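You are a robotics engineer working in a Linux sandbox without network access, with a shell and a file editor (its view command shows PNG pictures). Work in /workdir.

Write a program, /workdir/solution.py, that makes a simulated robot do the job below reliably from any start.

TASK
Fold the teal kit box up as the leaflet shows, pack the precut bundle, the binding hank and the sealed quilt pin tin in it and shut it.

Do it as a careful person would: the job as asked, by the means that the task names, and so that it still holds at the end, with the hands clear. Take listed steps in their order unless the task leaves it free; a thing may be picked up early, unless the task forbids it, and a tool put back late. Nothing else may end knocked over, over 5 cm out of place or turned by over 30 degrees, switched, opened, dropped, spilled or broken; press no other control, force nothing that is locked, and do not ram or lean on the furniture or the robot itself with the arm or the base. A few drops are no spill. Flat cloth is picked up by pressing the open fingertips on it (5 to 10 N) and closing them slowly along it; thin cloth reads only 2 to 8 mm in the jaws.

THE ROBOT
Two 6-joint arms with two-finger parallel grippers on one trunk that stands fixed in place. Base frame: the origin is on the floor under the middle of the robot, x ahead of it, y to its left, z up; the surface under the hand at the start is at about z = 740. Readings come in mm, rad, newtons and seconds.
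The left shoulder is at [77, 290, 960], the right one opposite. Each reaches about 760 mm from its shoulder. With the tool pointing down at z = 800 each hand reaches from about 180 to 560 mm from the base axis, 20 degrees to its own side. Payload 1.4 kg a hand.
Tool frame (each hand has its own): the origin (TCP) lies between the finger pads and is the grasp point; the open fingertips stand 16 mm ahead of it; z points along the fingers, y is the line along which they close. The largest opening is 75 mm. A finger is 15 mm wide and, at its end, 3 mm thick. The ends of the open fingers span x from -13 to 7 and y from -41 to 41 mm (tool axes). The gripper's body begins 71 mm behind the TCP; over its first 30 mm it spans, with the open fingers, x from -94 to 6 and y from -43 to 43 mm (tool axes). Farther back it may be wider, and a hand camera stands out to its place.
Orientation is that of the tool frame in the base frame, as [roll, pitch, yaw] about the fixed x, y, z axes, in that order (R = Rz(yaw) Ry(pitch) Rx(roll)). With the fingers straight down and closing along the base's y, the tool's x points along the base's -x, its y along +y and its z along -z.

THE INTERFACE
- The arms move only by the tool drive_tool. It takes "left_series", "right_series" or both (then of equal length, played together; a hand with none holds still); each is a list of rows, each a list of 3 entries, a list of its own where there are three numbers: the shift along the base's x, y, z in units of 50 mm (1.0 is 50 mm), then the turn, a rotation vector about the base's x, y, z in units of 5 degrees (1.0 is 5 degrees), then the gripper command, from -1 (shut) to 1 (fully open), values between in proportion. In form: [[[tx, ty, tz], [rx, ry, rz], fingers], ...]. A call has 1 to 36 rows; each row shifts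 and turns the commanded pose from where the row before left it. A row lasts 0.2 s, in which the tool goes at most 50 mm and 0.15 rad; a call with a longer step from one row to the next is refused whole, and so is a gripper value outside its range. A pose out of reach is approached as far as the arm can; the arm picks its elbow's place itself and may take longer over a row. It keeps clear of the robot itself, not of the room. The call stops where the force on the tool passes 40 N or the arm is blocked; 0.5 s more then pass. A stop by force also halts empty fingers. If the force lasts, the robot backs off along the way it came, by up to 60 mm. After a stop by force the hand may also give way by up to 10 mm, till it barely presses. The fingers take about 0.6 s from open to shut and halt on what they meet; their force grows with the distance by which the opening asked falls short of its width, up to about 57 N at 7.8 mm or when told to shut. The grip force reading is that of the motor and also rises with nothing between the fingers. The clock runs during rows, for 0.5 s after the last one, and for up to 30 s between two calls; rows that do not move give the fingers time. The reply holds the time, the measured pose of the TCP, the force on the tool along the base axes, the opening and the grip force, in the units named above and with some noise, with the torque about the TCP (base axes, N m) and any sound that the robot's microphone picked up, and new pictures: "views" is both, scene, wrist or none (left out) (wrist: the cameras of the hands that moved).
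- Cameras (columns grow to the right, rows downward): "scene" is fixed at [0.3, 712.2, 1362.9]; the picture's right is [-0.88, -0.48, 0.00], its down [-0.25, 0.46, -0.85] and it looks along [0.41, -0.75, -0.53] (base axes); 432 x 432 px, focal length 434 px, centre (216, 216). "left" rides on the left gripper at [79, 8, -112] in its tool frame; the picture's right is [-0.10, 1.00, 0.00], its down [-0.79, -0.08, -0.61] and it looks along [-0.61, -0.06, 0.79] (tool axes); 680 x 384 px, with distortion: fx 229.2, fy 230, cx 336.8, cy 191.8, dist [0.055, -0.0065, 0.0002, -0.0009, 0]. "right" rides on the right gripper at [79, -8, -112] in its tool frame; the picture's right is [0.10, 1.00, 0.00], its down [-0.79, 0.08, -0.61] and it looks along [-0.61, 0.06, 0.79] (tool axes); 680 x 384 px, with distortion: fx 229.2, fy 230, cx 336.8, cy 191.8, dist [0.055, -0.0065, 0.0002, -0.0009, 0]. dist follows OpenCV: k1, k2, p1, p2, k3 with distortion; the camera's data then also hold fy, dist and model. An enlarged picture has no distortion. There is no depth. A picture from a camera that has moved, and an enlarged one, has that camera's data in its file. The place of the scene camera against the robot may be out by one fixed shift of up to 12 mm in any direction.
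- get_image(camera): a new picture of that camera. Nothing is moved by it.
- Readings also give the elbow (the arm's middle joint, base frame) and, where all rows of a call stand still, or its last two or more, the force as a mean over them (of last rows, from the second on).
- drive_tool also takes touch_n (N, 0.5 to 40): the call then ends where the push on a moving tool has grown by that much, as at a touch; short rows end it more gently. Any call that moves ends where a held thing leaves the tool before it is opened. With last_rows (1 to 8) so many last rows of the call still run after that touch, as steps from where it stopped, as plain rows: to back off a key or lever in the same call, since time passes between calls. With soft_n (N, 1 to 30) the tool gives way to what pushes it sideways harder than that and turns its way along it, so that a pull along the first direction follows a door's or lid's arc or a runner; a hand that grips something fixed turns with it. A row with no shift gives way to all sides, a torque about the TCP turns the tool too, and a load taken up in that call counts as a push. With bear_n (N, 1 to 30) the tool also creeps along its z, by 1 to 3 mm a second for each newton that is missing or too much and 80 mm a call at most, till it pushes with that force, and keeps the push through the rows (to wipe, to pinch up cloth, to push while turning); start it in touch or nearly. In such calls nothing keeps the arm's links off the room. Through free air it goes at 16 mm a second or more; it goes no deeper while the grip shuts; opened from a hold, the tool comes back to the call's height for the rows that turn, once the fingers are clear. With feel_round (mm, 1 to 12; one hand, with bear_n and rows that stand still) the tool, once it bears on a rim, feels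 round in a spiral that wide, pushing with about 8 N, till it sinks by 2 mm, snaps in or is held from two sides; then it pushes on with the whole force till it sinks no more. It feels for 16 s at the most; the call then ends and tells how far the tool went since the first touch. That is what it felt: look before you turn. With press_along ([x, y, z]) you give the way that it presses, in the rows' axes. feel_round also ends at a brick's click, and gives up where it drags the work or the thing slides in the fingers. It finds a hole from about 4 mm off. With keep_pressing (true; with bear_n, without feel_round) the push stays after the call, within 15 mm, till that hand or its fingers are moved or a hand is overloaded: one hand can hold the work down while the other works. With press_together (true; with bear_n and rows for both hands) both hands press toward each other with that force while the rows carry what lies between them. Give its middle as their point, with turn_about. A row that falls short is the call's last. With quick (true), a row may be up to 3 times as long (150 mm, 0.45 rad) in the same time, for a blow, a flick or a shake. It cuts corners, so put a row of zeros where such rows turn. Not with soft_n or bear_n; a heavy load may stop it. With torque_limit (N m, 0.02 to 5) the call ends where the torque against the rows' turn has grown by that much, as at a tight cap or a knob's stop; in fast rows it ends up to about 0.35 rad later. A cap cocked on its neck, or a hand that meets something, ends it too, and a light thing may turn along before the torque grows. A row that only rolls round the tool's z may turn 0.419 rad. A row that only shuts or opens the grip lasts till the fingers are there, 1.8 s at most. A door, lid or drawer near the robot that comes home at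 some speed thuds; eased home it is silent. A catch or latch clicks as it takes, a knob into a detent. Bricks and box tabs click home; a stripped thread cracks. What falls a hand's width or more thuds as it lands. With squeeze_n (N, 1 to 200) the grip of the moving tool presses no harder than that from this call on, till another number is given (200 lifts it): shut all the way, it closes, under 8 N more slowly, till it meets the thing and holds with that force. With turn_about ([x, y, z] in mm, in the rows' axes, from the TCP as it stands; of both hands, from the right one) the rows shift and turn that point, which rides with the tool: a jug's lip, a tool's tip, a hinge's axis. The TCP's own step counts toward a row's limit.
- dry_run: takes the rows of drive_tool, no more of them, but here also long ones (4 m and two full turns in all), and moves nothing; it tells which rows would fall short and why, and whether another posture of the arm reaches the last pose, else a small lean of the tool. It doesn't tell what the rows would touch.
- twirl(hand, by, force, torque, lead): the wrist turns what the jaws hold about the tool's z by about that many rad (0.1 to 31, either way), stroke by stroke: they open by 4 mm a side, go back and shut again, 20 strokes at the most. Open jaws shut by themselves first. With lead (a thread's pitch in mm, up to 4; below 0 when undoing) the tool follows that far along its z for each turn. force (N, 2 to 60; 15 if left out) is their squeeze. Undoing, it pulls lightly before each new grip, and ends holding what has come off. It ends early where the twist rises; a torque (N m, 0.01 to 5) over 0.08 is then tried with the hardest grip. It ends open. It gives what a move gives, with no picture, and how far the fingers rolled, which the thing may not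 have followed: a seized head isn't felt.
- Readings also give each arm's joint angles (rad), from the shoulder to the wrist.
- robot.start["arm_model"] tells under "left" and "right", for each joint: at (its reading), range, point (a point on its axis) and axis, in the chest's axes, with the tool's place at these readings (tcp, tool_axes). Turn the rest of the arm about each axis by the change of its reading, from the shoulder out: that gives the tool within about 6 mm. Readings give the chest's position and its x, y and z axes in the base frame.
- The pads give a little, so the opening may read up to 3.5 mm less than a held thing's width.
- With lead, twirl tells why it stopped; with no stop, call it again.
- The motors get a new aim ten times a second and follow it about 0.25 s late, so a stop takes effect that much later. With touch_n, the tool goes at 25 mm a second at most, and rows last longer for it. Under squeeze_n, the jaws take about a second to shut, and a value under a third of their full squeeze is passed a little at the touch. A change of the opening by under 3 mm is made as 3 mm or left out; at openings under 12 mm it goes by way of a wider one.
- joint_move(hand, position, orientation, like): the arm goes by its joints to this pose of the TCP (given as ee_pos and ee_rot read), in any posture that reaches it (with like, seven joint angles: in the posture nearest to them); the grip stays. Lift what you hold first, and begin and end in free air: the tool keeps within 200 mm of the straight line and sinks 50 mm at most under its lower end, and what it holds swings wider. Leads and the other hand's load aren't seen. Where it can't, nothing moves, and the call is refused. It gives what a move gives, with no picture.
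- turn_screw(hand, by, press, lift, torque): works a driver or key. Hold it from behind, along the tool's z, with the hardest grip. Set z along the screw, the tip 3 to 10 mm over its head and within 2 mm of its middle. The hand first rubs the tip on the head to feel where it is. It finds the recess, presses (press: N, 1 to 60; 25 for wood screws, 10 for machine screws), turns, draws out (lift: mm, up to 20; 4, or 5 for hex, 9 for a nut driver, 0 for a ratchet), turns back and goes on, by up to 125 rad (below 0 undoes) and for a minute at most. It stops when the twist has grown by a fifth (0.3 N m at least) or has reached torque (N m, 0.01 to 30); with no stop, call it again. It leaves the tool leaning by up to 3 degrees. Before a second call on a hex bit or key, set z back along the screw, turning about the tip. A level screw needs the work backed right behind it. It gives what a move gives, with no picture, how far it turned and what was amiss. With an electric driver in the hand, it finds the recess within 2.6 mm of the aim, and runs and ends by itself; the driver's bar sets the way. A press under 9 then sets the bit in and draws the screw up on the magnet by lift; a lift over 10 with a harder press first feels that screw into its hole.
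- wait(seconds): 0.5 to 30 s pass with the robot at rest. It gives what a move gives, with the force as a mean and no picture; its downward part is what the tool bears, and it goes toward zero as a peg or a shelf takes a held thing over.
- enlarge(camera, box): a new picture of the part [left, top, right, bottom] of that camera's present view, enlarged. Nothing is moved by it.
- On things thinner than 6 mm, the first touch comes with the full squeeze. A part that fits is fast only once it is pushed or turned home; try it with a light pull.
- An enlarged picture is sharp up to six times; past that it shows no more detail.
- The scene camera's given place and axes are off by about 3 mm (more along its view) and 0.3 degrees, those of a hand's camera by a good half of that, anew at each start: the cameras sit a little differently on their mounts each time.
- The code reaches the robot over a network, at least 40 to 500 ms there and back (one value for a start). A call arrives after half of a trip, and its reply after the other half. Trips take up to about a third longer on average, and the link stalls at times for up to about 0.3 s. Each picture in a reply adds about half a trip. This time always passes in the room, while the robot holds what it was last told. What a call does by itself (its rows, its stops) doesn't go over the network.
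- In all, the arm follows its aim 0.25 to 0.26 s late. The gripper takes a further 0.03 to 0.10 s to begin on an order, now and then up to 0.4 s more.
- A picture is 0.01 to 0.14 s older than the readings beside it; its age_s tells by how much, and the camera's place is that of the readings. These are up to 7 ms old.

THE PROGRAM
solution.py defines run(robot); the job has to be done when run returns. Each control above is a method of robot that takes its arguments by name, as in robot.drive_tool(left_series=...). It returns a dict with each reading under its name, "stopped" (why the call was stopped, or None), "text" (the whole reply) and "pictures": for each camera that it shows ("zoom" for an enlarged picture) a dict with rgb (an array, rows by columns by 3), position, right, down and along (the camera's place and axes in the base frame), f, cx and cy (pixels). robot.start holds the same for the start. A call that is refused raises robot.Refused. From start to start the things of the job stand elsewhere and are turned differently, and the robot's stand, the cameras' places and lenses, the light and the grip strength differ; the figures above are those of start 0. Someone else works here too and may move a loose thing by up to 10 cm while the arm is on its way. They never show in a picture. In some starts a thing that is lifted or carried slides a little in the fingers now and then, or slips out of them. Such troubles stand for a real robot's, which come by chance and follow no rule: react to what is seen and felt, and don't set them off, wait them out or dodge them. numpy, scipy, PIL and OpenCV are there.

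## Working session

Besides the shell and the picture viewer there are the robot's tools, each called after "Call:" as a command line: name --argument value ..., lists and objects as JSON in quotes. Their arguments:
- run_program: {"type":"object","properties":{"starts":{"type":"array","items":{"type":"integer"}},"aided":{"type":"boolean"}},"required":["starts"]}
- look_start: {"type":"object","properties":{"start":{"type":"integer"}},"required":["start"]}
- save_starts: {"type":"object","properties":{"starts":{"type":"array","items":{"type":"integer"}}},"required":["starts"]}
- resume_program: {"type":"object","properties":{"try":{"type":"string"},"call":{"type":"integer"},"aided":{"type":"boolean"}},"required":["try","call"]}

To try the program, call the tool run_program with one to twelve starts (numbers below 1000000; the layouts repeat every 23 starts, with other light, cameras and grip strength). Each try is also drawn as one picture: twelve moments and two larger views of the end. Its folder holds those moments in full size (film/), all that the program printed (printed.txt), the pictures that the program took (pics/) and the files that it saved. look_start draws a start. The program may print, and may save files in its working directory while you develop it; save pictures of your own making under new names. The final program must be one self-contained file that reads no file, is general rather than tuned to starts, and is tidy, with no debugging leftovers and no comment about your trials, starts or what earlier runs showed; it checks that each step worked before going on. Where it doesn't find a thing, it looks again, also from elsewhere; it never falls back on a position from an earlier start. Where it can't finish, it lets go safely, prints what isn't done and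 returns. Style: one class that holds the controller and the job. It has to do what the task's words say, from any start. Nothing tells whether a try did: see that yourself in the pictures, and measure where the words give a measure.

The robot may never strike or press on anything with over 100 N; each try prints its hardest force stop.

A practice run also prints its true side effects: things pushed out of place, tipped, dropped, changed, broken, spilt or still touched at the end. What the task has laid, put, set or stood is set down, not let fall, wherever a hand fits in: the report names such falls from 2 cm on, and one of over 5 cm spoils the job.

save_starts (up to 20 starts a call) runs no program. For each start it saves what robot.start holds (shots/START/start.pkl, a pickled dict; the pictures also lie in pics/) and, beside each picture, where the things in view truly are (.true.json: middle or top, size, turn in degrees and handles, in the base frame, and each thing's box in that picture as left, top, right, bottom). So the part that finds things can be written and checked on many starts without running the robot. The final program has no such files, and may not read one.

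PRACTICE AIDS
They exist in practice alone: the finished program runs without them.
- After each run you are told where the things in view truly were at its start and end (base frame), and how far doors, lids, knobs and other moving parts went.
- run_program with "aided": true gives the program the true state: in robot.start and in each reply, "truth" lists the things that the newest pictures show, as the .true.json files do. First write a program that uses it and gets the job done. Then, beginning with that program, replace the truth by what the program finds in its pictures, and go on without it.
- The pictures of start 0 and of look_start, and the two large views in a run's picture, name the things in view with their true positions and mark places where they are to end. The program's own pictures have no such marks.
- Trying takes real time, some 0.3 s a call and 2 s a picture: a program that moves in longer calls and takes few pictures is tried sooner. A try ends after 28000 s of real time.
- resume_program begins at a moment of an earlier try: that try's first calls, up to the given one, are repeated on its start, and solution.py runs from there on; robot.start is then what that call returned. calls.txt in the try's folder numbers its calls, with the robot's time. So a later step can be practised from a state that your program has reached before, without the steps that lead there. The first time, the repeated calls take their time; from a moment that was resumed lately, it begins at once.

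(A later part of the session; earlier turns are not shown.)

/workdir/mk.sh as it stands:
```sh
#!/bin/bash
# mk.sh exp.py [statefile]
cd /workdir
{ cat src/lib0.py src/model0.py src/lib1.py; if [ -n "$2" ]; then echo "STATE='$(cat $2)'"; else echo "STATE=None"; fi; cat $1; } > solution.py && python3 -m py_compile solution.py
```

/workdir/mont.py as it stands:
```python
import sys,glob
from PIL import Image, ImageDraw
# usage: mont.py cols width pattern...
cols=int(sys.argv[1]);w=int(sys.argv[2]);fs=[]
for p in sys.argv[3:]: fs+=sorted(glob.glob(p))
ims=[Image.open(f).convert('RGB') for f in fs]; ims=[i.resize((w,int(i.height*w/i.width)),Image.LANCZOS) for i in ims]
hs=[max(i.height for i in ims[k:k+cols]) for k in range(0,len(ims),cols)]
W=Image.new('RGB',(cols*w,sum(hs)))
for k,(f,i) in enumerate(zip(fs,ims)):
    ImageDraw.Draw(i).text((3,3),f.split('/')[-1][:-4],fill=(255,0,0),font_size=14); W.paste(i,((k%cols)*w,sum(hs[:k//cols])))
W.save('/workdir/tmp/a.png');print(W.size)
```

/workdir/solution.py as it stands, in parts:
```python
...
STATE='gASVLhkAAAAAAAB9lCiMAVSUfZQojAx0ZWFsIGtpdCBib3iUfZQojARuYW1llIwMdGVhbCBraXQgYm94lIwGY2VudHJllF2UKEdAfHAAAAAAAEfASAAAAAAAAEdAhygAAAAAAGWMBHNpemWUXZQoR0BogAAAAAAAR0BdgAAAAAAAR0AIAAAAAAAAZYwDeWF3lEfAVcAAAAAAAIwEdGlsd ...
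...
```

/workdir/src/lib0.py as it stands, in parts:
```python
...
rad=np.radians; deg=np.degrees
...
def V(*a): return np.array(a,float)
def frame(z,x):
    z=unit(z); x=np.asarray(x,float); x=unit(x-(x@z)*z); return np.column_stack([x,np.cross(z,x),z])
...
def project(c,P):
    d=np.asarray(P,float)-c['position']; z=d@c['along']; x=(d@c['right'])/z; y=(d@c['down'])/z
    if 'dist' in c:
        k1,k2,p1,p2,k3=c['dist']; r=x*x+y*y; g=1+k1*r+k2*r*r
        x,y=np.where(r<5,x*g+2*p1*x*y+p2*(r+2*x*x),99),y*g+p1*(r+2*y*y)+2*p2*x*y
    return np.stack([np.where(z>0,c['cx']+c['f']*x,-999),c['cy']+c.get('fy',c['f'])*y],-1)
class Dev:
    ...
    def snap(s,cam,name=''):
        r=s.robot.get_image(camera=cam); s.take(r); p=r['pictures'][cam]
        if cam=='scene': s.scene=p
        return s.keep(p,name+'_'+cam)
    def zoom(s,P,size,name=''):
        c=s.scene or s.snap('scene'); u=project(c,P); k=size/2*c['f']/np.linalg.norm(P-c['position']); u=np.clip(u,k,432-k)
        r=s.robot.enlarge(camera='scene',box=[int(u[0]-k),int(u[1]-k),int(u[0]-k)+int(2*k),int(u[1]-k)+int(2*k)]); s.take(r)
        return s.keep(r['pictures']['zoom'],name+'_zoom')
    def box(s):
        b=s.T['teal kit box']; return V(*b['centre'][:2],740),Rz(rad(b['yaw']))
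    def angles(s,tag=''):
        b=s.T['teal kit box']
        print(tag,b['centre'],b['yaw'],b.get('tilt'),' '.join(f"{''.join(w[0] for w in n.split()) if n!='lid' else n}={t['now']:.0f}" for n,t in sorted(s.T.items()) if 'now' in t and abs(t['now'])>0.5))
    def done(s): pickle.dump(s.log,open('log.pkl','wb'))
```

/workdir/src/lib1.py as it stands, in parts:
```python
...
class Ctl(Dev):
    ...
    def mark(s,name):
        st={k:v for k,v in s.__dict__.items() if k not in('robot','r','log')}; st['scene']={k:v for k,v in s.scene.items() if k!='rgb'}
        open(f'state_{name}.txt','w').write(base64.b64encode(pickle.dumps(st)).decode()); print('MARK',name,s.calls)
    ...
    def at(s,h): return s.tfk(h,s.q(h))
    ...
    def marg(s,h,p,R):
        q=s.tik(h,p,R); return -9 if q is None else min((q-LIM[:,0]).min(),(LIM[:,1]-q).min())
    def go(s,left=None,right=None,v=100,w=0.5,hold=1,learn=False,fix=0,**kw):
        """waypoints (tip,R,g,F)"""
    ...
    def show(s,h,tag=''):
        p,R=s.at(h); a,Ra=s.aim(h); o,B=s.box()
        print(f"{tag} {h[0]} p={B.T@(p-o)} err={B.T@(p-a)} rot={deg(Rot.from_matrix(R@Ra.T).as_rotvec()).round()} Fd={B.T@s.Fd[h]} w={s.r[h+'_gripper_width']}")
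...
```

View /workdir/runs/016_start19/p054__zoom.png

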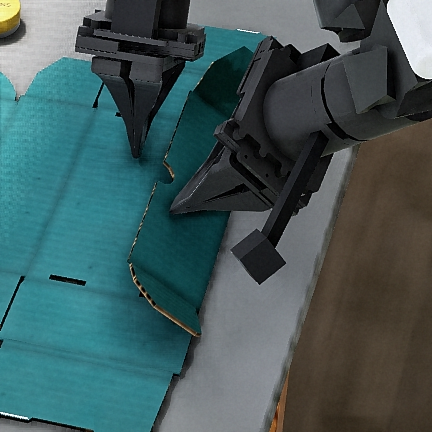

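```bash
cd /workdir
cat > src/e6.py <<'E'
def run(robot):
    d=Ctl(robot,STATE)
    o,B=d.box(); X,Y,Z=B.T
    def P(x,y,z): return o+B@V(x,y,z)
    Rr=frame(-Z-.3*X+.2*Y,X)
    Rr=frame(-Z-.3*X,X)
    d.go(right=[(P(-20,0,60),Rr,60),(P(-20,0,8),)],learn=True)
    d.go(right=(P(-20,0,3),None,None,-Z*18)); d.show('right')
    for lam,Fp,top in [(10,2.5,16),(25,2.5,16),(0,2.5,16),(10,4,35)]:
        R=frame(-Z*np.cos(rad(lam))+X*np.sin(rad(lam)),Y)
        def arc(a): a=rad(a); return P(-98.2-122.5*np.cos(a),0,122.5*np.sin(a))
        d.go(left=[(P(-232,0,40),R,0,Z*0),(P(-230,0,4),)],learn=True)
        d.go(left=(P(-228,0,0),None,None,-Z*3),v=20); d.show('left','down')
        d.go(left=(arc(0),None,None,-Z*2+X*(Fp+1.5)),v=20,hold=2); d.show('left','in')
        d.go(left=[(arc(a),None,None,(X*np.cos(rad(a))-Z*np.sin(rad(a)))*Fp+Z*.4) for a in np.linspace(0,top,5)],v=25,hold=2); d.show('left','up')
        d.zoom(P(-190,0,20),220); d.angles('held')
        d.go(left=(arc(top)-X*20,None,None,Z*0),v=40)
        d.snap('left'); d.angles('free'); o,B=d.box(); X,Y,Z=B.T
    d.mark('a');d.done()
E
./mk.sh src/e6.py runs/011_start19/state_cal.txt
```

```text
(no output)
```

Call:
resume_program --try "011_start19" --call 35 --aided true

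```text
start 19: the program crashed; ended at 80 s after 2 calls; force stops 0; side effects: kit box is still touched; picture: runs/017_start19/film.png
truly, at the start (base frame, mm): teal kit box middle [463.0, -45.0, 741.0], turned -81.0 degrees; precut bundle middle [567.0, -341.0, 749.0], turned 65.0 degrees; teal kit box inside top [466.0, -44.0, 743.0], turned -81.0 degrees; binding hank middle [555.0, 411.0, 748.0], turned -178.0 degrees; sealed quilt pin tin middle [630.0, -224.0, 748.0], turned -167.0 degrees; teal kit box left front ear middle [357.0, 61.0, 741.0], turned to -0.0 degrees (shut 90.0, open 0.0); teal kit box left wall top middle [437.0, 113.0, 741.0], turned to 0.0 degrees (shut 90.0, open 0.0); teal kit box left inner wall middle [432.0, 144.0, 741.0], turned to 0.0 degrees (shut 90.0, open 0.0); teal kit box left outer wall middle [442.0, 81.0, 741.0], turned to -0.0 degrees (shut 90.0, open 0.0); teal kit box right front ear middle [396.0, -178.0, 741.0], turned to -0.0 degrees (shut 90.0, open 0.0); teal kit box front wall middle [376.0, -59.0, 741.0], turned to 0.0 degrees (shut 90.0, open 0.0); teal kit box left back ear middle [529.0, 88.0, 741.0], turned to 0.0 degrees (shut 90.0, open 0.0); teal kit box right outer wall middle [483.0, -171.0, 741.0], turned to -0.0 degrees (shut 90.0, open 0.0); teal kit box right wall top middle [488.0, -203.0, 741.0], turned to 0.0 degrees (shut 90.0, open 0.0); teal kit box right inner wall middle [493.0, -234.0, 741.0], turned to 0.0 degrees (shut 90.0, open 0.0); teal kit box back wall middle [550.0, -31.0, 741.0], turned to -0.0 degrees (shut 90.0, open 0.0)
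truly, at the end (base frame, mm): teal kit box middle [463.0, -45.0, 741.0], turned -81.0 degrees; precut bundle middle [567.0, -341.0, 749.0], turned 65.0 degrees; teal kit box inside top [466.0, -44.0, 743.0], turned -81.0 degrees; binding hank middle [555.0, 411.0, 748.0], turned -178.0 degrees; sealed quilt pin tin middle [630.0, -224.0, 748.0], turned -167.0 degrees; teal kit box front wall middle [376.0, -59.0, 741.0], turned to 0.0 degrees (shut 90.0, open 0.0); teal kit box back wall middle [550.0, -31.0, 741.0], turned to 0.0 degrees (shut 90.0, open 0.0); teal kit box left outer wall middle [442.0, 81.0, 741.0], turned to 0.0 degrees (shut 90.0, open 0.0); teal kit box left front ear middle [357.0, 61.0, 741.0], turned to 0.0 degrees (shut 90.0, open 0.0); teal kit box right outer wall middle [483.0, -171.0, 741.0], turned to 0.0 degrees (shut 90.0, open 0.0); teal kit box left back ear middle [529.0, 88.0, 741.0], turned to 0.0 degrees (shut 90.0, open 0.0); teal kit box left wall top middle [437.0, 113.0, 741.0], turned to 0.0 degrees (shut 90.0, open 0.0); teal kit box right front ear middle [396.0, -178.0, 741.0], turned to 0.0 degrees (shut 90.0, open 0.0); teal kit box right back ear middle [568.0, -150.0, 741.0], turned to 0.0 degrees (shut 90.0, open 0.0); teal kit box right wall top middle [488.0, -203.0, 741.0], turned to 0.0 degrees (shut 90.0, open 0.0); teal kit box left inner wall middle [432.0, 144.0, 741.0], turned to 0.0 degrees (shut 90.0, open 0.0)
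truly, parts that move: teal kit box left front ear turns from 90 (shut) to 0 (open) degrees: -0 at the start, -0 to -0 on the way, 0 at the end; teal kit box left wall top turns from 90 (shut) to 0 (open) degrees: 0 at the start, 0 to 0 on the way, 0 at the end; teal kit box left inner wall turns from 90 (shut) to 0 (open) degrees: 0 at the start, 0 to 0 on the way, 0 at the end; teal kit box left outer wall turns from 90 (shut) to 0 (open) degrees: -0 at the start, -0 to -0 on the way, 0 at the end; teal kit box right front ear turns from 90 (shut) to 0 (open) degrees: -0 at the start, -0 to -0 on the way, 0 at the end; teal kit box front wall turns from 90 (shut) to 0 (open) degrees: 0 at the start, 0 to 0 on the way, 0 at the end; teal kit box left back ear turns from 90 (shut) to 0 (open) degrees: 0 at the start, 0 to 0 on the way, 0 at the end; teal kit box right outer wall turns from 90 (shut) to 0 (open) degrees: -0 at the start, -0 to -0 on the way, 0 at the end
 r p=[-16.4  -1.7   2.4] err=[ 3.6 -1.7 -0.6] rot=[-1.  0.  0.] Fd=[  0.   0. -18.] w=59.8
Traceback (most recent call last):
  File "solution.py", line 298, in run
    d.go(left=[(P(-232,0,40),R,0,Z*0),(P(-230,0,4),)],learn=True)
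    ~~~~^^^^^^^^^^^^^^^^^^^^^^^^^^^^^^^^^^^^^^^^^^^^^^^^^^^^^^^^^
  File "solution.py", line 206, in go
    if s.marg(h,p,R)<0.02: raise ValueError(f'unreachable {h} {p} {q}')
                           ^^^^^^^^^^^^^^^^^^^^^^^^^^^^^^^^^^^^^^^^^^^^
ValueError: unreachable left [377.7 260.  838.1] [0.  0.3 2.  0.9 1.6 2.1]
```

```bash
cd /workdir && sed -i 's/X\*np.sin(rad(lam)),Y)/X*np.sin(rad(lam)),-Y)/' src/e6.py && ./mk.sh src/e6.py runs/011_start19/state_cal.txt
```

```text
(no output)
```

Call:
resume_program --try "011_start19" --call 35 --aided true

```text
start 19: the program ran to its end; ended at 122 s after 30 calls; force stops 0; side effects: kit box is still touched; picture: runs/018_start19/film.png
truly, at the start (base frame, mm): teal kit box middle [463.0, -45.0, 741.0], turned -81.0 degrees; precut bundle middle [567.0, -341.0, 749.0], turned 65.0 degrees; teal kit box inside top [466.0, -44.0, 743.0], turned -81.0 degrees; binding hank middle [555.0, 411.0, 748.0], turned -178.0 degrees; sealed quilt pin tin middle [630.0, -224.0, 748.0], turned -167.0 degrees; teal kit box left front ear middle [357.0, 61.0, 741.0], turned to -0.0 degrees (shut 90.0, open 0.0); teal kit box left wall top middle [437.0, 113.0, 741.0], turned to 0.0 degrees (shut 90.0, open 0.0); teal kit box left inner wall middle [432.0, 144.0, 741.0], turned to 0.0 degrees (shut 90.0, open 0.0); teal kit box left outer wall middle [442.0, 81.0, 741.0], turned to -0.0 degrees (shut 90.0, open 0.0); teal kit box right front ear middle [396.0, -178.0, 741.0], turned to -0.0 degrees (shut 90.0, open 0.0); teal kit box front wall middle [376.0, -59.0, 741.0], turned to 0.0 degrees (shut 90.0, open 0.0); teal kit box left back ear middle [529.0, 88.0, 741.0], turned to 0.0 degrees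 (shut 90.0, open 0.0); teal kit box right outer wall middle [483.0, -171.0, 741.0], turned to -0.0 degrees (shut 90.0, open 0.0); teal kit box right wall top middle [488.0, -203.0, 741.0], turned to 0.0 degrees (shut 90.0, open 0.0); teal kit box right inner wall middle [493.0, -234.0, 741.0], turned to 0.0 degrees (shut 90.0, open 0.0); teal kit box back wall middle [550.0, -31.0, 741.0], turned to -0.0 degrees (shut 90.0, open 0.0)
truly, at the end (base frame, mm): teal kit box middle [463.0, -46.0, 741.0], turned -81.0 degrees; precut bundle middle [567.0, -341.0, 749.0], turned 65.0 degrees; teal kit box inside top [467.0, -45.0, 743.0], turned -81.0 degrees; binding hank middle [555.0, 411.0, 748.0], turned -178.0 degrees; teal kit box front wall middle [376.0, -60.0, 742.0], turned to 0.0 degrees (shut 90.0, open 0.0); teal kit box left inner wall middle [432.0, 144.0, 742.0], turned to 0.2 degrees (shut 90.0, open 0.0); teal kit box back wall middle [550.0, -32.0, 742.0], turned to 0.0 degrees (shut 90.0, open 0.0); teal kit box left wall top middle [437.0, 112.0, 742.0], turned to -0.0 degrees (shut 90.0, open 0.0); teal kit box left outer wall middle [442.0, 80.0, 742.0], turned to 0.0 degrees (shut 90.0, open 0.0); teal kit box left front ear middle [358.0, 60.0, 742.0], turned to 0.0 degrees (shut 90.0, open 0.0); teal kit box right outer wall middle [483.0, -172.0, 742.0], turned to 0.0 degrees (shut 90.0, open 0.0); teal kit box left back ear middle [529.0, 88.0, 742.0], turned to 0.0 degrees (shut 90.0, open 0.0); teal kit box right front ear middle [397.0, -179.0, 742.0], turned to 0.0 degrees (shut 90.0, open 0.0); teal kit box lid middle [635.0, -18.0, 742.0], turned to -0.0 degrees (shut 90.0, open 0.0); teal kit box left lid wing middle [619.0, 89.0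, 742.0], turned to 0.0 degrees (shut 90.0, open 0.0); teal kit box right inner wall middle [493.0, -235.0, 742.0], turned to -0.0 degrees (shut 90.0, open 0.0)
truly, parts that move: teal kit box left front ear turns from 90 (shut) to 0 (open) degrees: -0 at the start, -0 to -0 on the way, 0 at the end; teal kit box left wall top turns from 90 (shut) to 0 (open) degrees: 0 at the start, 0 to 5.7 on the way, -0 at the end; teal kit box left inner wall turns from 90 (shut) to 0 (open) degrees: 0 at the start, 0 to 5.1 on the way, 0.2 at the end; teal kit box left outer wall turns from 90 (shut) to 0 (open) degrees: -0 at the start, -0 to 9.2 on the way, 0 at the end; teal kit box right front ear turns from 90 (shut) to 0 (open) degrees: -0 at the start, -0 to -0 on the way, 0 at the end; teal kit box front wall turns from 90 (shut) to 0 (open) degrees: 0 at the start, 0 to 0 on the way, 0 at the end; teal kit box left back ear turns from 90 (shut) to 0 (open) degrees: 0 at the start, 0 to 0 on the way, 0 at the end; teal kit box right outer wall turns from 90 (shut) to 0 (open) degrees: -0 at the start, -0 to -0 on the way, 0 at the end
 r p=[-16.2  -1.2   3.4] err=[ 3.8 -1.2  0.4] rot=[-1. -0.  0.] Fd=[  0.   0. -18.] w=59.8
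down l p=[-235.    -3.9   -0.3] err=[-7.  -3.9 -0.3] rot=[1. 1. 0.] Fd=[ 0.  0. -3.] w=0.0
in l p=[-219.3   -0.3    0.1] err=[ 1.4 -0.3  0.1] rot=[-0.  0. -0.] Fd=[ 4.  0. -2.] w=0.0
up l p=[-207.4    1.1   32.5] err=[ 8.5  1.1 -1.2] rot=[-1. -1. -0.] Fd=[ 2.4  0.  -0.3] w=0.0
held [463.0, -45.0, 741.0] -81.0 0 
free [463.0, -45.0, 741.0] -81.0 0 
down l p=[-229.6   -0.3    0. ] err=[-1.6 -0.3  0. ] rot=[ 1. -0.  0.] Fd=[ 0.  0. -3.] w=0.0
in l p=[-218.8    3.     2.8] err=[1.9 3.  2.8] rot=[-0. -1. -1.] Fd=[ 4.  0. -2.] w=0.0
up l p=[-210.7    1.9   33.4] err=[ 5.2  1.9 -0.4] rot=[-1. -0. -0.] Fd=[ 2.4  0.  -0.3] w=0.0
held [463.0, -45.0, 741.0] -81.0 0 
free [463.0, -45.0, 741.0] -81.0 0 
down l p=[-231.     2.1    0.5] err=[-3.   2.1  0.5] rot=[ 0. -1.  0.] Fd=[ 0.  0. -3.] w=0.0
in l p=[-220.4    2.1    0.4] err=[1.2 2.  0.4] rot=[-1. -1. -0.] Fd=[ 4.  0. -2.] w=0.0
up l p=[-215.9    2.2   30.3] err=[ 1.1  2.  -3.4] rot=[-0. -0. -0.] Fd=[ 2.4  0.  -0.3] w=0.0
held [463.0, -46.0, 741.0] -81.0 0 liw=5 low=9 lwt=6
free [463.0, -46.0, 741.0] -81.0 0 
down l p=[-228.6   -0.5   -0.1] err=[-0.6 -0.5 -0.1] rot=[ 0. -0.  0.] Fd=[ 0.  0. -3.] w=0.0
in l p=[-190.     7.4   10.4] err=[30.7  7.4 10.4] rot=[-5. -3. -1.] Fd=[ 5.5  0.  -2. ] w=0.0
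up l p=[-185.7    2.2   67. ] err=[12.8  2.2 -3.3] rot=[-3. -1. -0.] Fd=[ 3.3 -0.  -1.9] w=0.0
held [463.0, -46.0, 741.0] -81.0 0 
free [463.0, -46.0, 741.0] -81.0 0 
MARK a 65
```

```bash
cd /workdir && ls runs/018_start19/*.png && python3 mont.py 2 450 'runs/018_start19/p*zoom.png'
```

```text
runs/018_start19/film.png
runs/018_start19/p017__zoom.png
runs/018_start19/p018__left.png
runs/018_start19/p019__zoom.png
runs/018_start19/p020__left.png
runs/018_start19/p021__zoom.png
runs/018_start19/p022__left.png
runs/018_start19/p023__zoom.png
runs/018_start19/p024__left.png
(900, 900)
```

View /workdir/tmp/a.png

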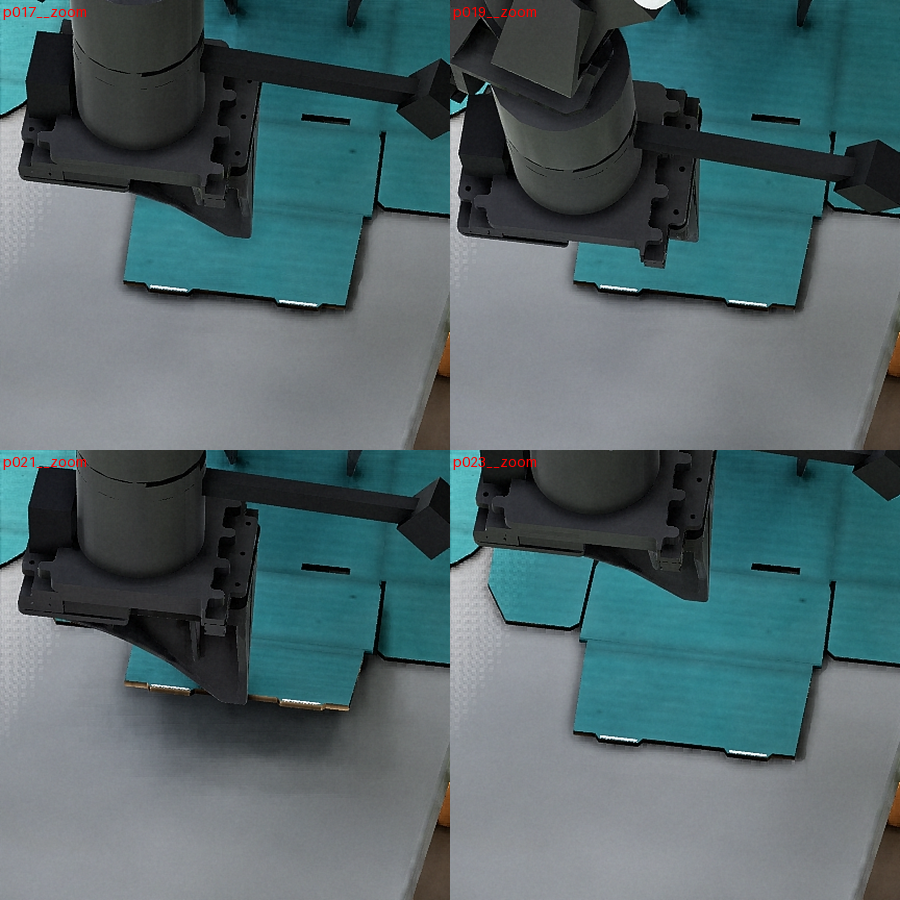

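```bash
cd /workdir && cat > src/e7.py <<'E'
def run(robot):
    d=Ctl(robot,STATE)
    d.snap('left')
    for kind,lam,Fp,top in [('back',0,2.5,14),('back',-10,2.5,14),('back',-5,1.5,14),('pad',4,2.5,14),('pad',4,1.5,14),('pad',12,2.5,14),('edge',0,2.5,14),('edge',-10,2.5,14),('pad',4,2.5,35)]:
        o,B=d.box(); X,Y,Z=B.T
        def P(x,y,z): return o+B@V(x,y,z)
        z=-Z*np.cos(rad(lam))+X*np.sin(rad(lam))
        R=frame(z,-Y) if kind!='edge' else frame(z,-X)
        if kind=='edge': R=frame(z,X) if d.marg('left',P(-230,0,0),frame(z,X))>.1 else None
        if R is None: print('no edge'); continue
        g=75 if kind=='pad' else 0
        off={'pad':-37.5*np.sign(R[:,1]@X)*R[:,1],'back':3*X,'edge':6*X}[kind]
        def arc(a): a=rad(a); return P(-98.2-120.8*np.cos(a),0,120.8*np.sin(a))-off
        d.go(left=[(arc(0)-X*8+Z*40,R,g,Z*0),(arc(0)-X*8+Z*4,)],learn=True)
        d.go(left=(arc(0)-X*7,None,None,-Z*5),v=20); p0=d.at('left')[0]+off
        d.go(left=(arc(0),None,None,-Z*5+X*5),v=15,hold=1); p1=d.at('left')[0]+off
        d.go(left=(arc(0),None,None,-Z*2+X*Fp),v=20,hold=0); p2=d.at('left')[0]+off
        d.go(left=[(arc(a),None,None,(X*np.cos(rad(a))-Z*np.sin(rad(a)))*Fp+Z*.4) for a in np.linspace(0,top,5)],v=25,hold=1); p3=d.at('left')[0]+off
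        d.snap('left'); print(kind,lam,Fp,*[B.T@(p-o) for p in (p0,p1,p2,p3)],end=' '); d.angles('held')
        d.go(left=(arc(top)-X*15,None,None,Z*0),v=40)
    d.snap('left'); d.angles('free')
    d.mark('a');d.done()
E
./mk.sh src/e7.py runs/018_start19/state_a.txt
```

```text
(no output)
```

Call:
resume_program --try "018_start19" --call 65 --aided true

```text
start 19: the program ran to its end; ended at 206 s after 58 calls; force stops 0; side effects: kit box is still touched; picture: runs/019_start19/film.png
truly, at the start (base frame, mm): teal kit box middle [463.0, -45.0, 741.0], turned -81.0 degrees; precut bundle middle [567.0, -341.0, 749.0], turned 65.0 degrees; teal kit box inside top [466.0, -44.0, 743.0], turned -81.0 degrees; binding hank middle [555.0, 411.0, 748.0], turned -178.0 degrees; sealed quilt pin tin middle [630.0, -224.0, 748.0], turned -167.0 degrees; teal kit box left front ear middle [357.0, 61.0, 741.0], turned to -0.0 degrees (shut 90.0, open 0.0); teal kit box left wall top middle [437.0, 113.0, 741.0], turned to 0.0 degrees (shut 90.0, open 0.0); teal kit box left inner wall middle [432.0, 144.0, 741.0], turned to 0.0 degrees (shut 90.0, open 0.0); teal kit box left outer wall middle [442.0, 81.0, 741.0], turned to -0.0 degrees (shut 90.0, open 0.0); teal kit box right front ear middle [396.0, -178.0, 741.0], turned to -0.0 degrees (shut 90.0, open 0.0); teal kit box front wall middle [376.0, -59.0, 741.0], turned to 0.0 degrees (shut 90.0, open 0.0); teal kit box left back ear middle [529.0, 88.0, 741.0], turned to 0.0 degrees (shut 90.0, open 0.0); teal kit box right outer wall middle [483.0, -171.0, 741.0], turned to -0.0 degrees (shut 90.0, open 0.0); teal kit box right wall top middle [488.0, -203.0, 741.0], turned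 to 0.0 degrees (shut 90.0, open 0.0); teal kit box right inner wall middle [493.0, -234.0, 741.0], turned to 0.0 degrees (shut 90.0, open 0.0); teal kit box back wall middle [550.0, -31.0, 741.0], turned to -0.0 degrees (shut 90.0, open 0.0)
truly, at the end (base frame, mm): teal kit box middle [463.0, -46.0, 741.0], turned -81.0 degrees; teal kit box inside top [467.0, -45.0, 743.0], turned -81.0 degrees; binding hank middle [555.0, 411.0, 748.0], turned -178.0 degrees; teal kit box left inner wall middle [432.0, 143.0, 750.0], turned to -0.2 degrees (shut 90.0, open 0.0); teal kit box left wall top middle [437.0, 112.0, 747.0], turned to -0.5 degrees (shut 90.0, open 0.0); teal kit box front wall middle [376.0, -60.0, 742.0], turned to 0.0 degrees (shut 90.0, open 0.0); teal kit box left outer wall middle [442.0, 80.0, 744.0], turned to 5.4 degrees (shut 90.0, open 0.0); teal kit box back wall middle [550.0, -32.0, 742.0], turned to 0.0 degrees (shut 90.0, open 0.0); teal kit box left front ear middle [358.0, 60.0, 742.0], turned to 0.0 degrees (shut 90.0, open 0.0); teal kit box left back ear middle [529.0, 88.0, 742.0], turned to 0.0 degrees (shut 90.0, open 0.0); teal kit box right outer wall middle [483.0, -172.0, 742.0], turned to 0.0 degrees (shut 90.0, open 0.0); teal kit box right front ear middle [397.0, -179.0, 742.0], turned to 0.0 degrees (shut 90.0, open 0.0); teal kit box right wall top middle [488.0, -204.0, 742.0], turned to -0.0 degrees (shut 90.0, open 0.0); teal kit box lid middle [635.0, -18.0, 741.0], turned to -0.0 degrees (shut 90.0, open 0.0); teal kit box left lid wing middle [619.0, 89.0, 742.0], turned to 0.0 degrees (shut 90.0, open 0.0); teal kit box right inner wall middle [493.0, -235.0, 742.0], turned to -0.0 degrees (shut 90.0, open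 0.0)
truly, parts that move: teal kit box left front ear turns from 90 (shut) to 0 (open) degrees: -0 at the start, -0 to -0 on the way, 0 at the end; teal kit box left wall top turns from 90 (shut) to 0 (open) degrees: 0 at the start, -0.5 to 10.1 on the way, -0.5 at the end; teal kit box left inner wall turns from 90 (shut) to 0 (open) degrees: 0 at the start, -0.2 to 9.1 on the way, -0.2 at the end; teal kit box left outer wall turns from 90 (shut) to 0 (open) degrees: -0 at the start, -0 to 25.5 on the way, 5.4 at the end; teal kit box right front ear turns from 90 (shut) to 0 (open) degrees: -0 at the start, -0 to -0 on the way, 0 at the end; teal kit box front wall turns from 90 (shut) to 0 (open) degrees: 0 at the start, 0 to 0 on the way, 0 at the end; teal kit box left back ear turns from 90 (shut) to 0 (open) degrees: 0 at the start, 0 to 0 on the way, 0 at the end; teal kit box right outer wall turns from 90 (shut) to 0 (open) degrees: -0 at the start, -0 to -0 on the way, 0 at the end
back 0 2.5 [-228.6    1.5    0.5] [-219.     1.7    0.8] [-219.9    2.7    0.7] [-213.9    1.8   25.1] held [463.0, -46.0, 741.0] -81.0 0 liw=4 low=8 lwt=5
back -10 2.5 [-224.4    2.8    0.7] [-219.7    2.4    1.2] [-220.7    2.5    1.6] [-215.7    1.8   24. ] held [463.0, -46.0, 741.0] -81.0 0 liw=4 low=7 lwt=5
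back -5 1.5 [-226.    -0.8    0.2] [-220.    -0.3    0.6] [-220.8    0.3    0.9] [-212.3    2.6   27.5] held [463.0, -46.0, 741.0] -81.0 0 liw=1 lwt=1
pad 4 2.5 [-228.4    1.    -0.3] [-221.7    1.3    0.7] [-221.9    1.3    1. ] [-214.9    0.3   24.9] held [463.0, -46.0, 741.0] -81.0 0 liw=4 low=8 lwt=5
pad 4 1.5 [-227.2    1.4    0.1] [-220.8    1.3    0.6] [-220.5    2.7    1.2] [-215.2    1.5   25.7] held [463.0, -46.0, 741.0] -81.0 0 liw=4 low=8 lwt=4
pad 12 2.5 [-228.2   -0.2    0.3] [-222.9   -0.    -0. ] [-218.     1.3    1.2] [-215.5    1.3   24.5] held [463.0, -46.0, 741.0] -81.0 0 liw=4 low=8 lwt=4
edge 0 2.5 [-228.2   -2.1   -0.9] [-219.    -1.3   -0.6] [-219.4   -0.4    0.1] [-206.5    5.9   32.6] held [463.0, -46.0, 741.0] -81.0 0 liw=1 lwt=1
no edge
pad 4 2.5 [-227.5    1.2    0.2] [-221.5    1.2    0.2] [-221.1    2.     0.9] [-195.1    0.5   66.5] held [463.0, -46.0, 741.0] -81.0 0 liw=9 low=26 lwt=10
free [463.0, -46.0, 741.0] -81.0 0 low=5
MARK a 123
```

```bash
cd /workdir
cat tmp/top.py; python3 - <<'E'
from PIL import Image
for n in ('scenes0','scenes1'): print(Image.open('/workdir/tmp/%s.png'%n).size)
E
```

```text
import pickle, numpy as np, cv2
from PIL import Image
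def project(p,P):
    d=P-p['position']; z=d@p['along']; x=(d@p['right'])/z; y=(d@p['down'])/z
    if 'dist' in p:
        k1,k2,p1,p2,k3=p['dist']; r=x*x+y*y; g=1+k1*r+k2*r*r
        x,y=np.where(r<5,x*g+2*p1*x*y+p2*(r+2*x*x),99),y*g+p1*(r+2*y*y)+2*p2*x*y
    return np.where(z>0,p['cx']+p['f']*x,-99),p['cy']+p.get('fy',p['f'])*y
X,Y=np.meshgrid(np.arange(1100,100,-4.),np.arange(750,-750,-4.),indexing='ij')
P=np.stack([X,Y,0*X+741],-1)
W=Image.new('RGB',(375*5,250*5))
for s in range(23):
    d=pickle.load(open(f'shots/{s}/start.pkl','rb'))
    p=d['pictures']['scene'];u,v=project(p,P)
    im=cv2.remap(p['rgb'],u.astype('f4'),v.astype('f4'),cv2.INTER_LINEAR)
    for x in range(200,1100,200): cv2.line(im,(0,(1100-x)//4),(375,(1100-x)//4),(255,0,0),1)
    cv2.line(im,(187,0),(187,250),(255,0,0),1); cv2.putText(im,str(s),(5,20),0,0.7,(255,0,255),2)
    W.paste(Image.fromarray(im),((s%5)*375,(s//5)*250))
W.save('tmp/a.png')
(1728, 1296)
(1728, 1296)
```

View /workdir/tmp/scenes0.png

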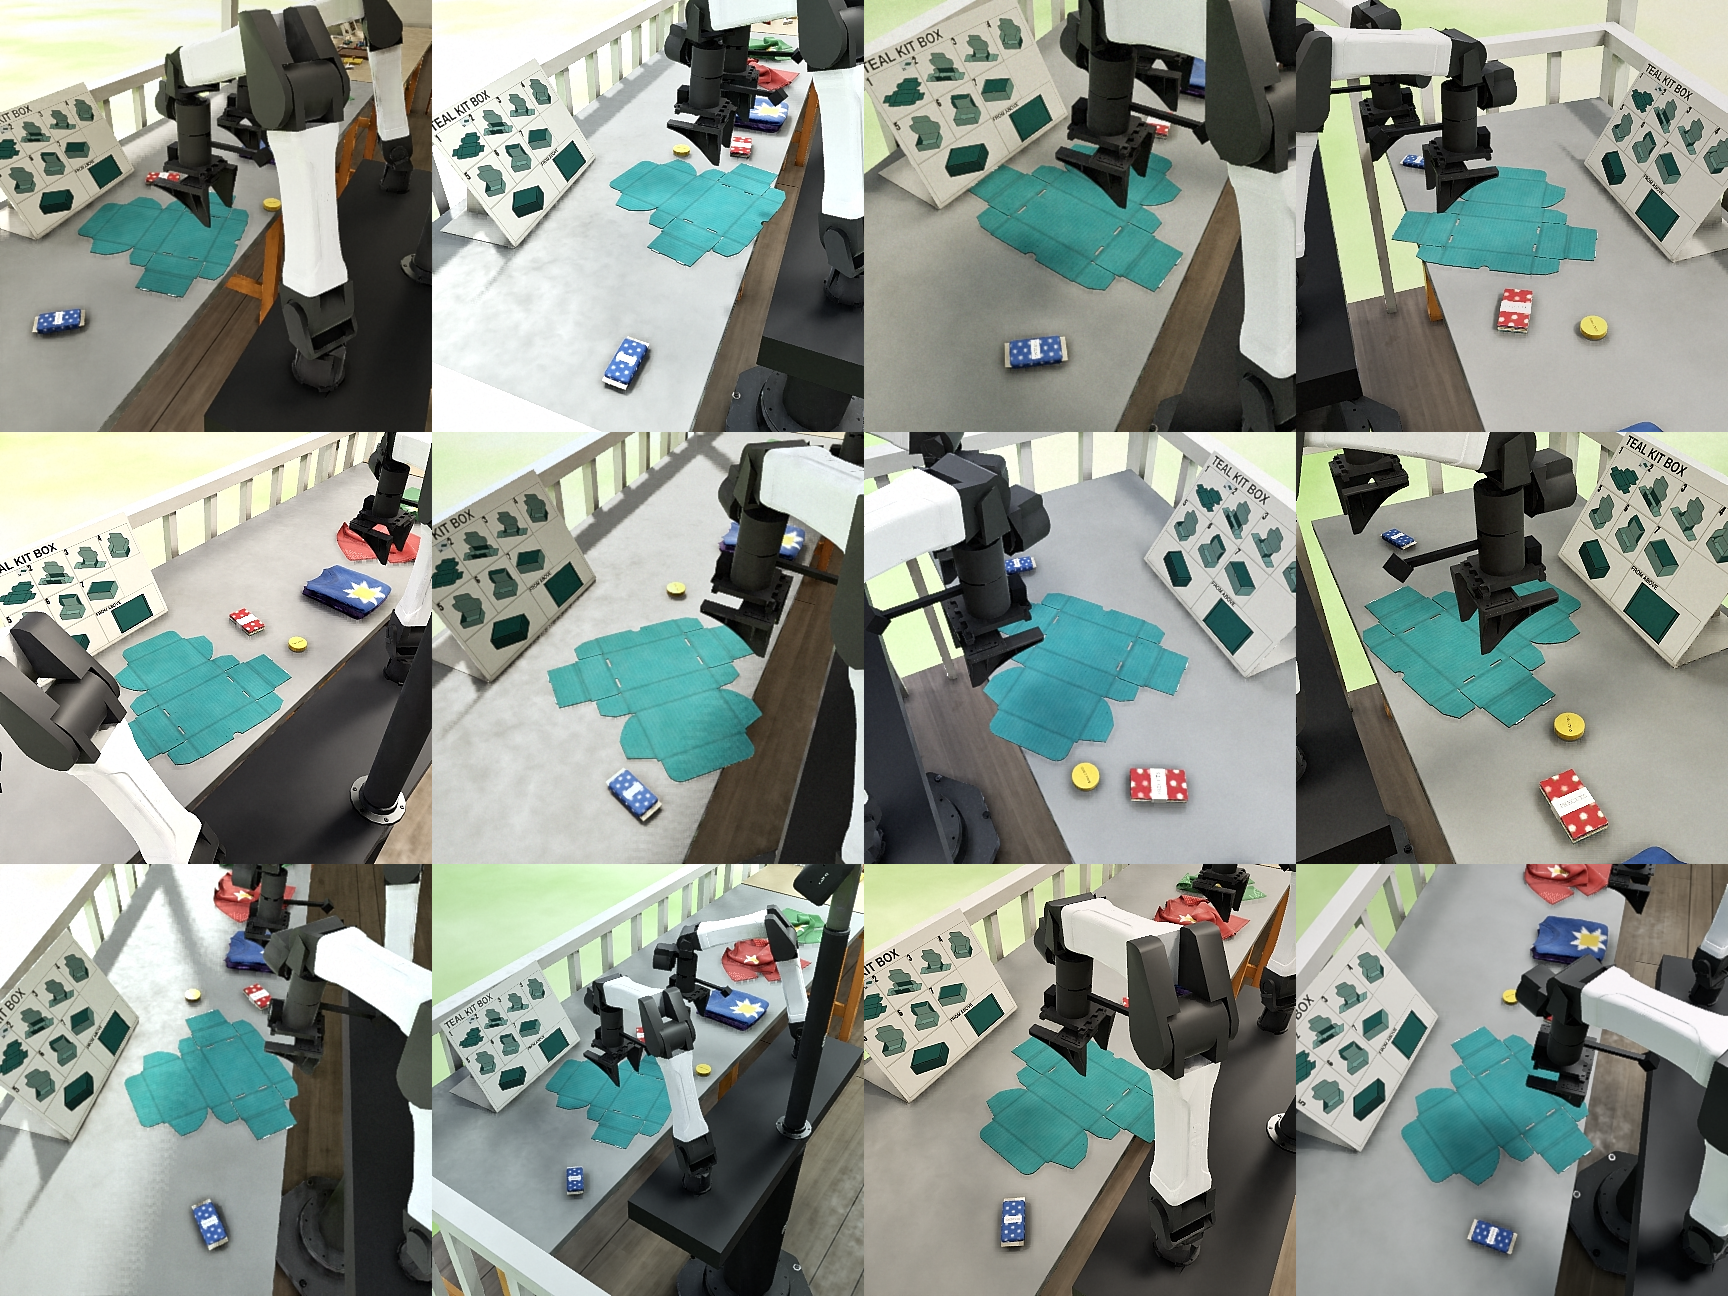

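```bash
cd /workdir && cat > tmp/top2.py <<'E'
import pickle, numpy as np, cv2
from PIL import Image
exec(open('src/lib0.py').read())
X,Y=np.meshgrid(np.arange(900,150,-4.),np.arange(600,-600,-4.),indexing='ij')
P=np.stack([X,Y,0*X+741],-1); h,w=X.shape
W=Image.new('RGB',(w*5,h*5))
for s in range(23):
    d=pickle.load(open(f'shots/{s}/start.pkl','rb'))
    p=d['pictures']['scene'];u=project(p,P)
    im=cv2.remap(p['rgb'],u[...,0].astype('f4'),u[...,1].astype('f4'),cv2.INTER_LINEAR)
    for x in range(200,900,100): cv2.line(im,(0,(900-x)//4),(w if x in(300,700) else 12,(900-x)//4),(255,0,0),1)
    cv2.line(im,(150,0),(150,h),(255,0,0),1); cv2.putText(im,str(s),(15,20),0,0.7,(255,0,255),2)
    W.paste(Image.fromarray(im),((s%5)*w,(s//5)*h))
W.save('tmp/a.png')
E
python3 tmp/top2.py
```

```text
(no output)
```

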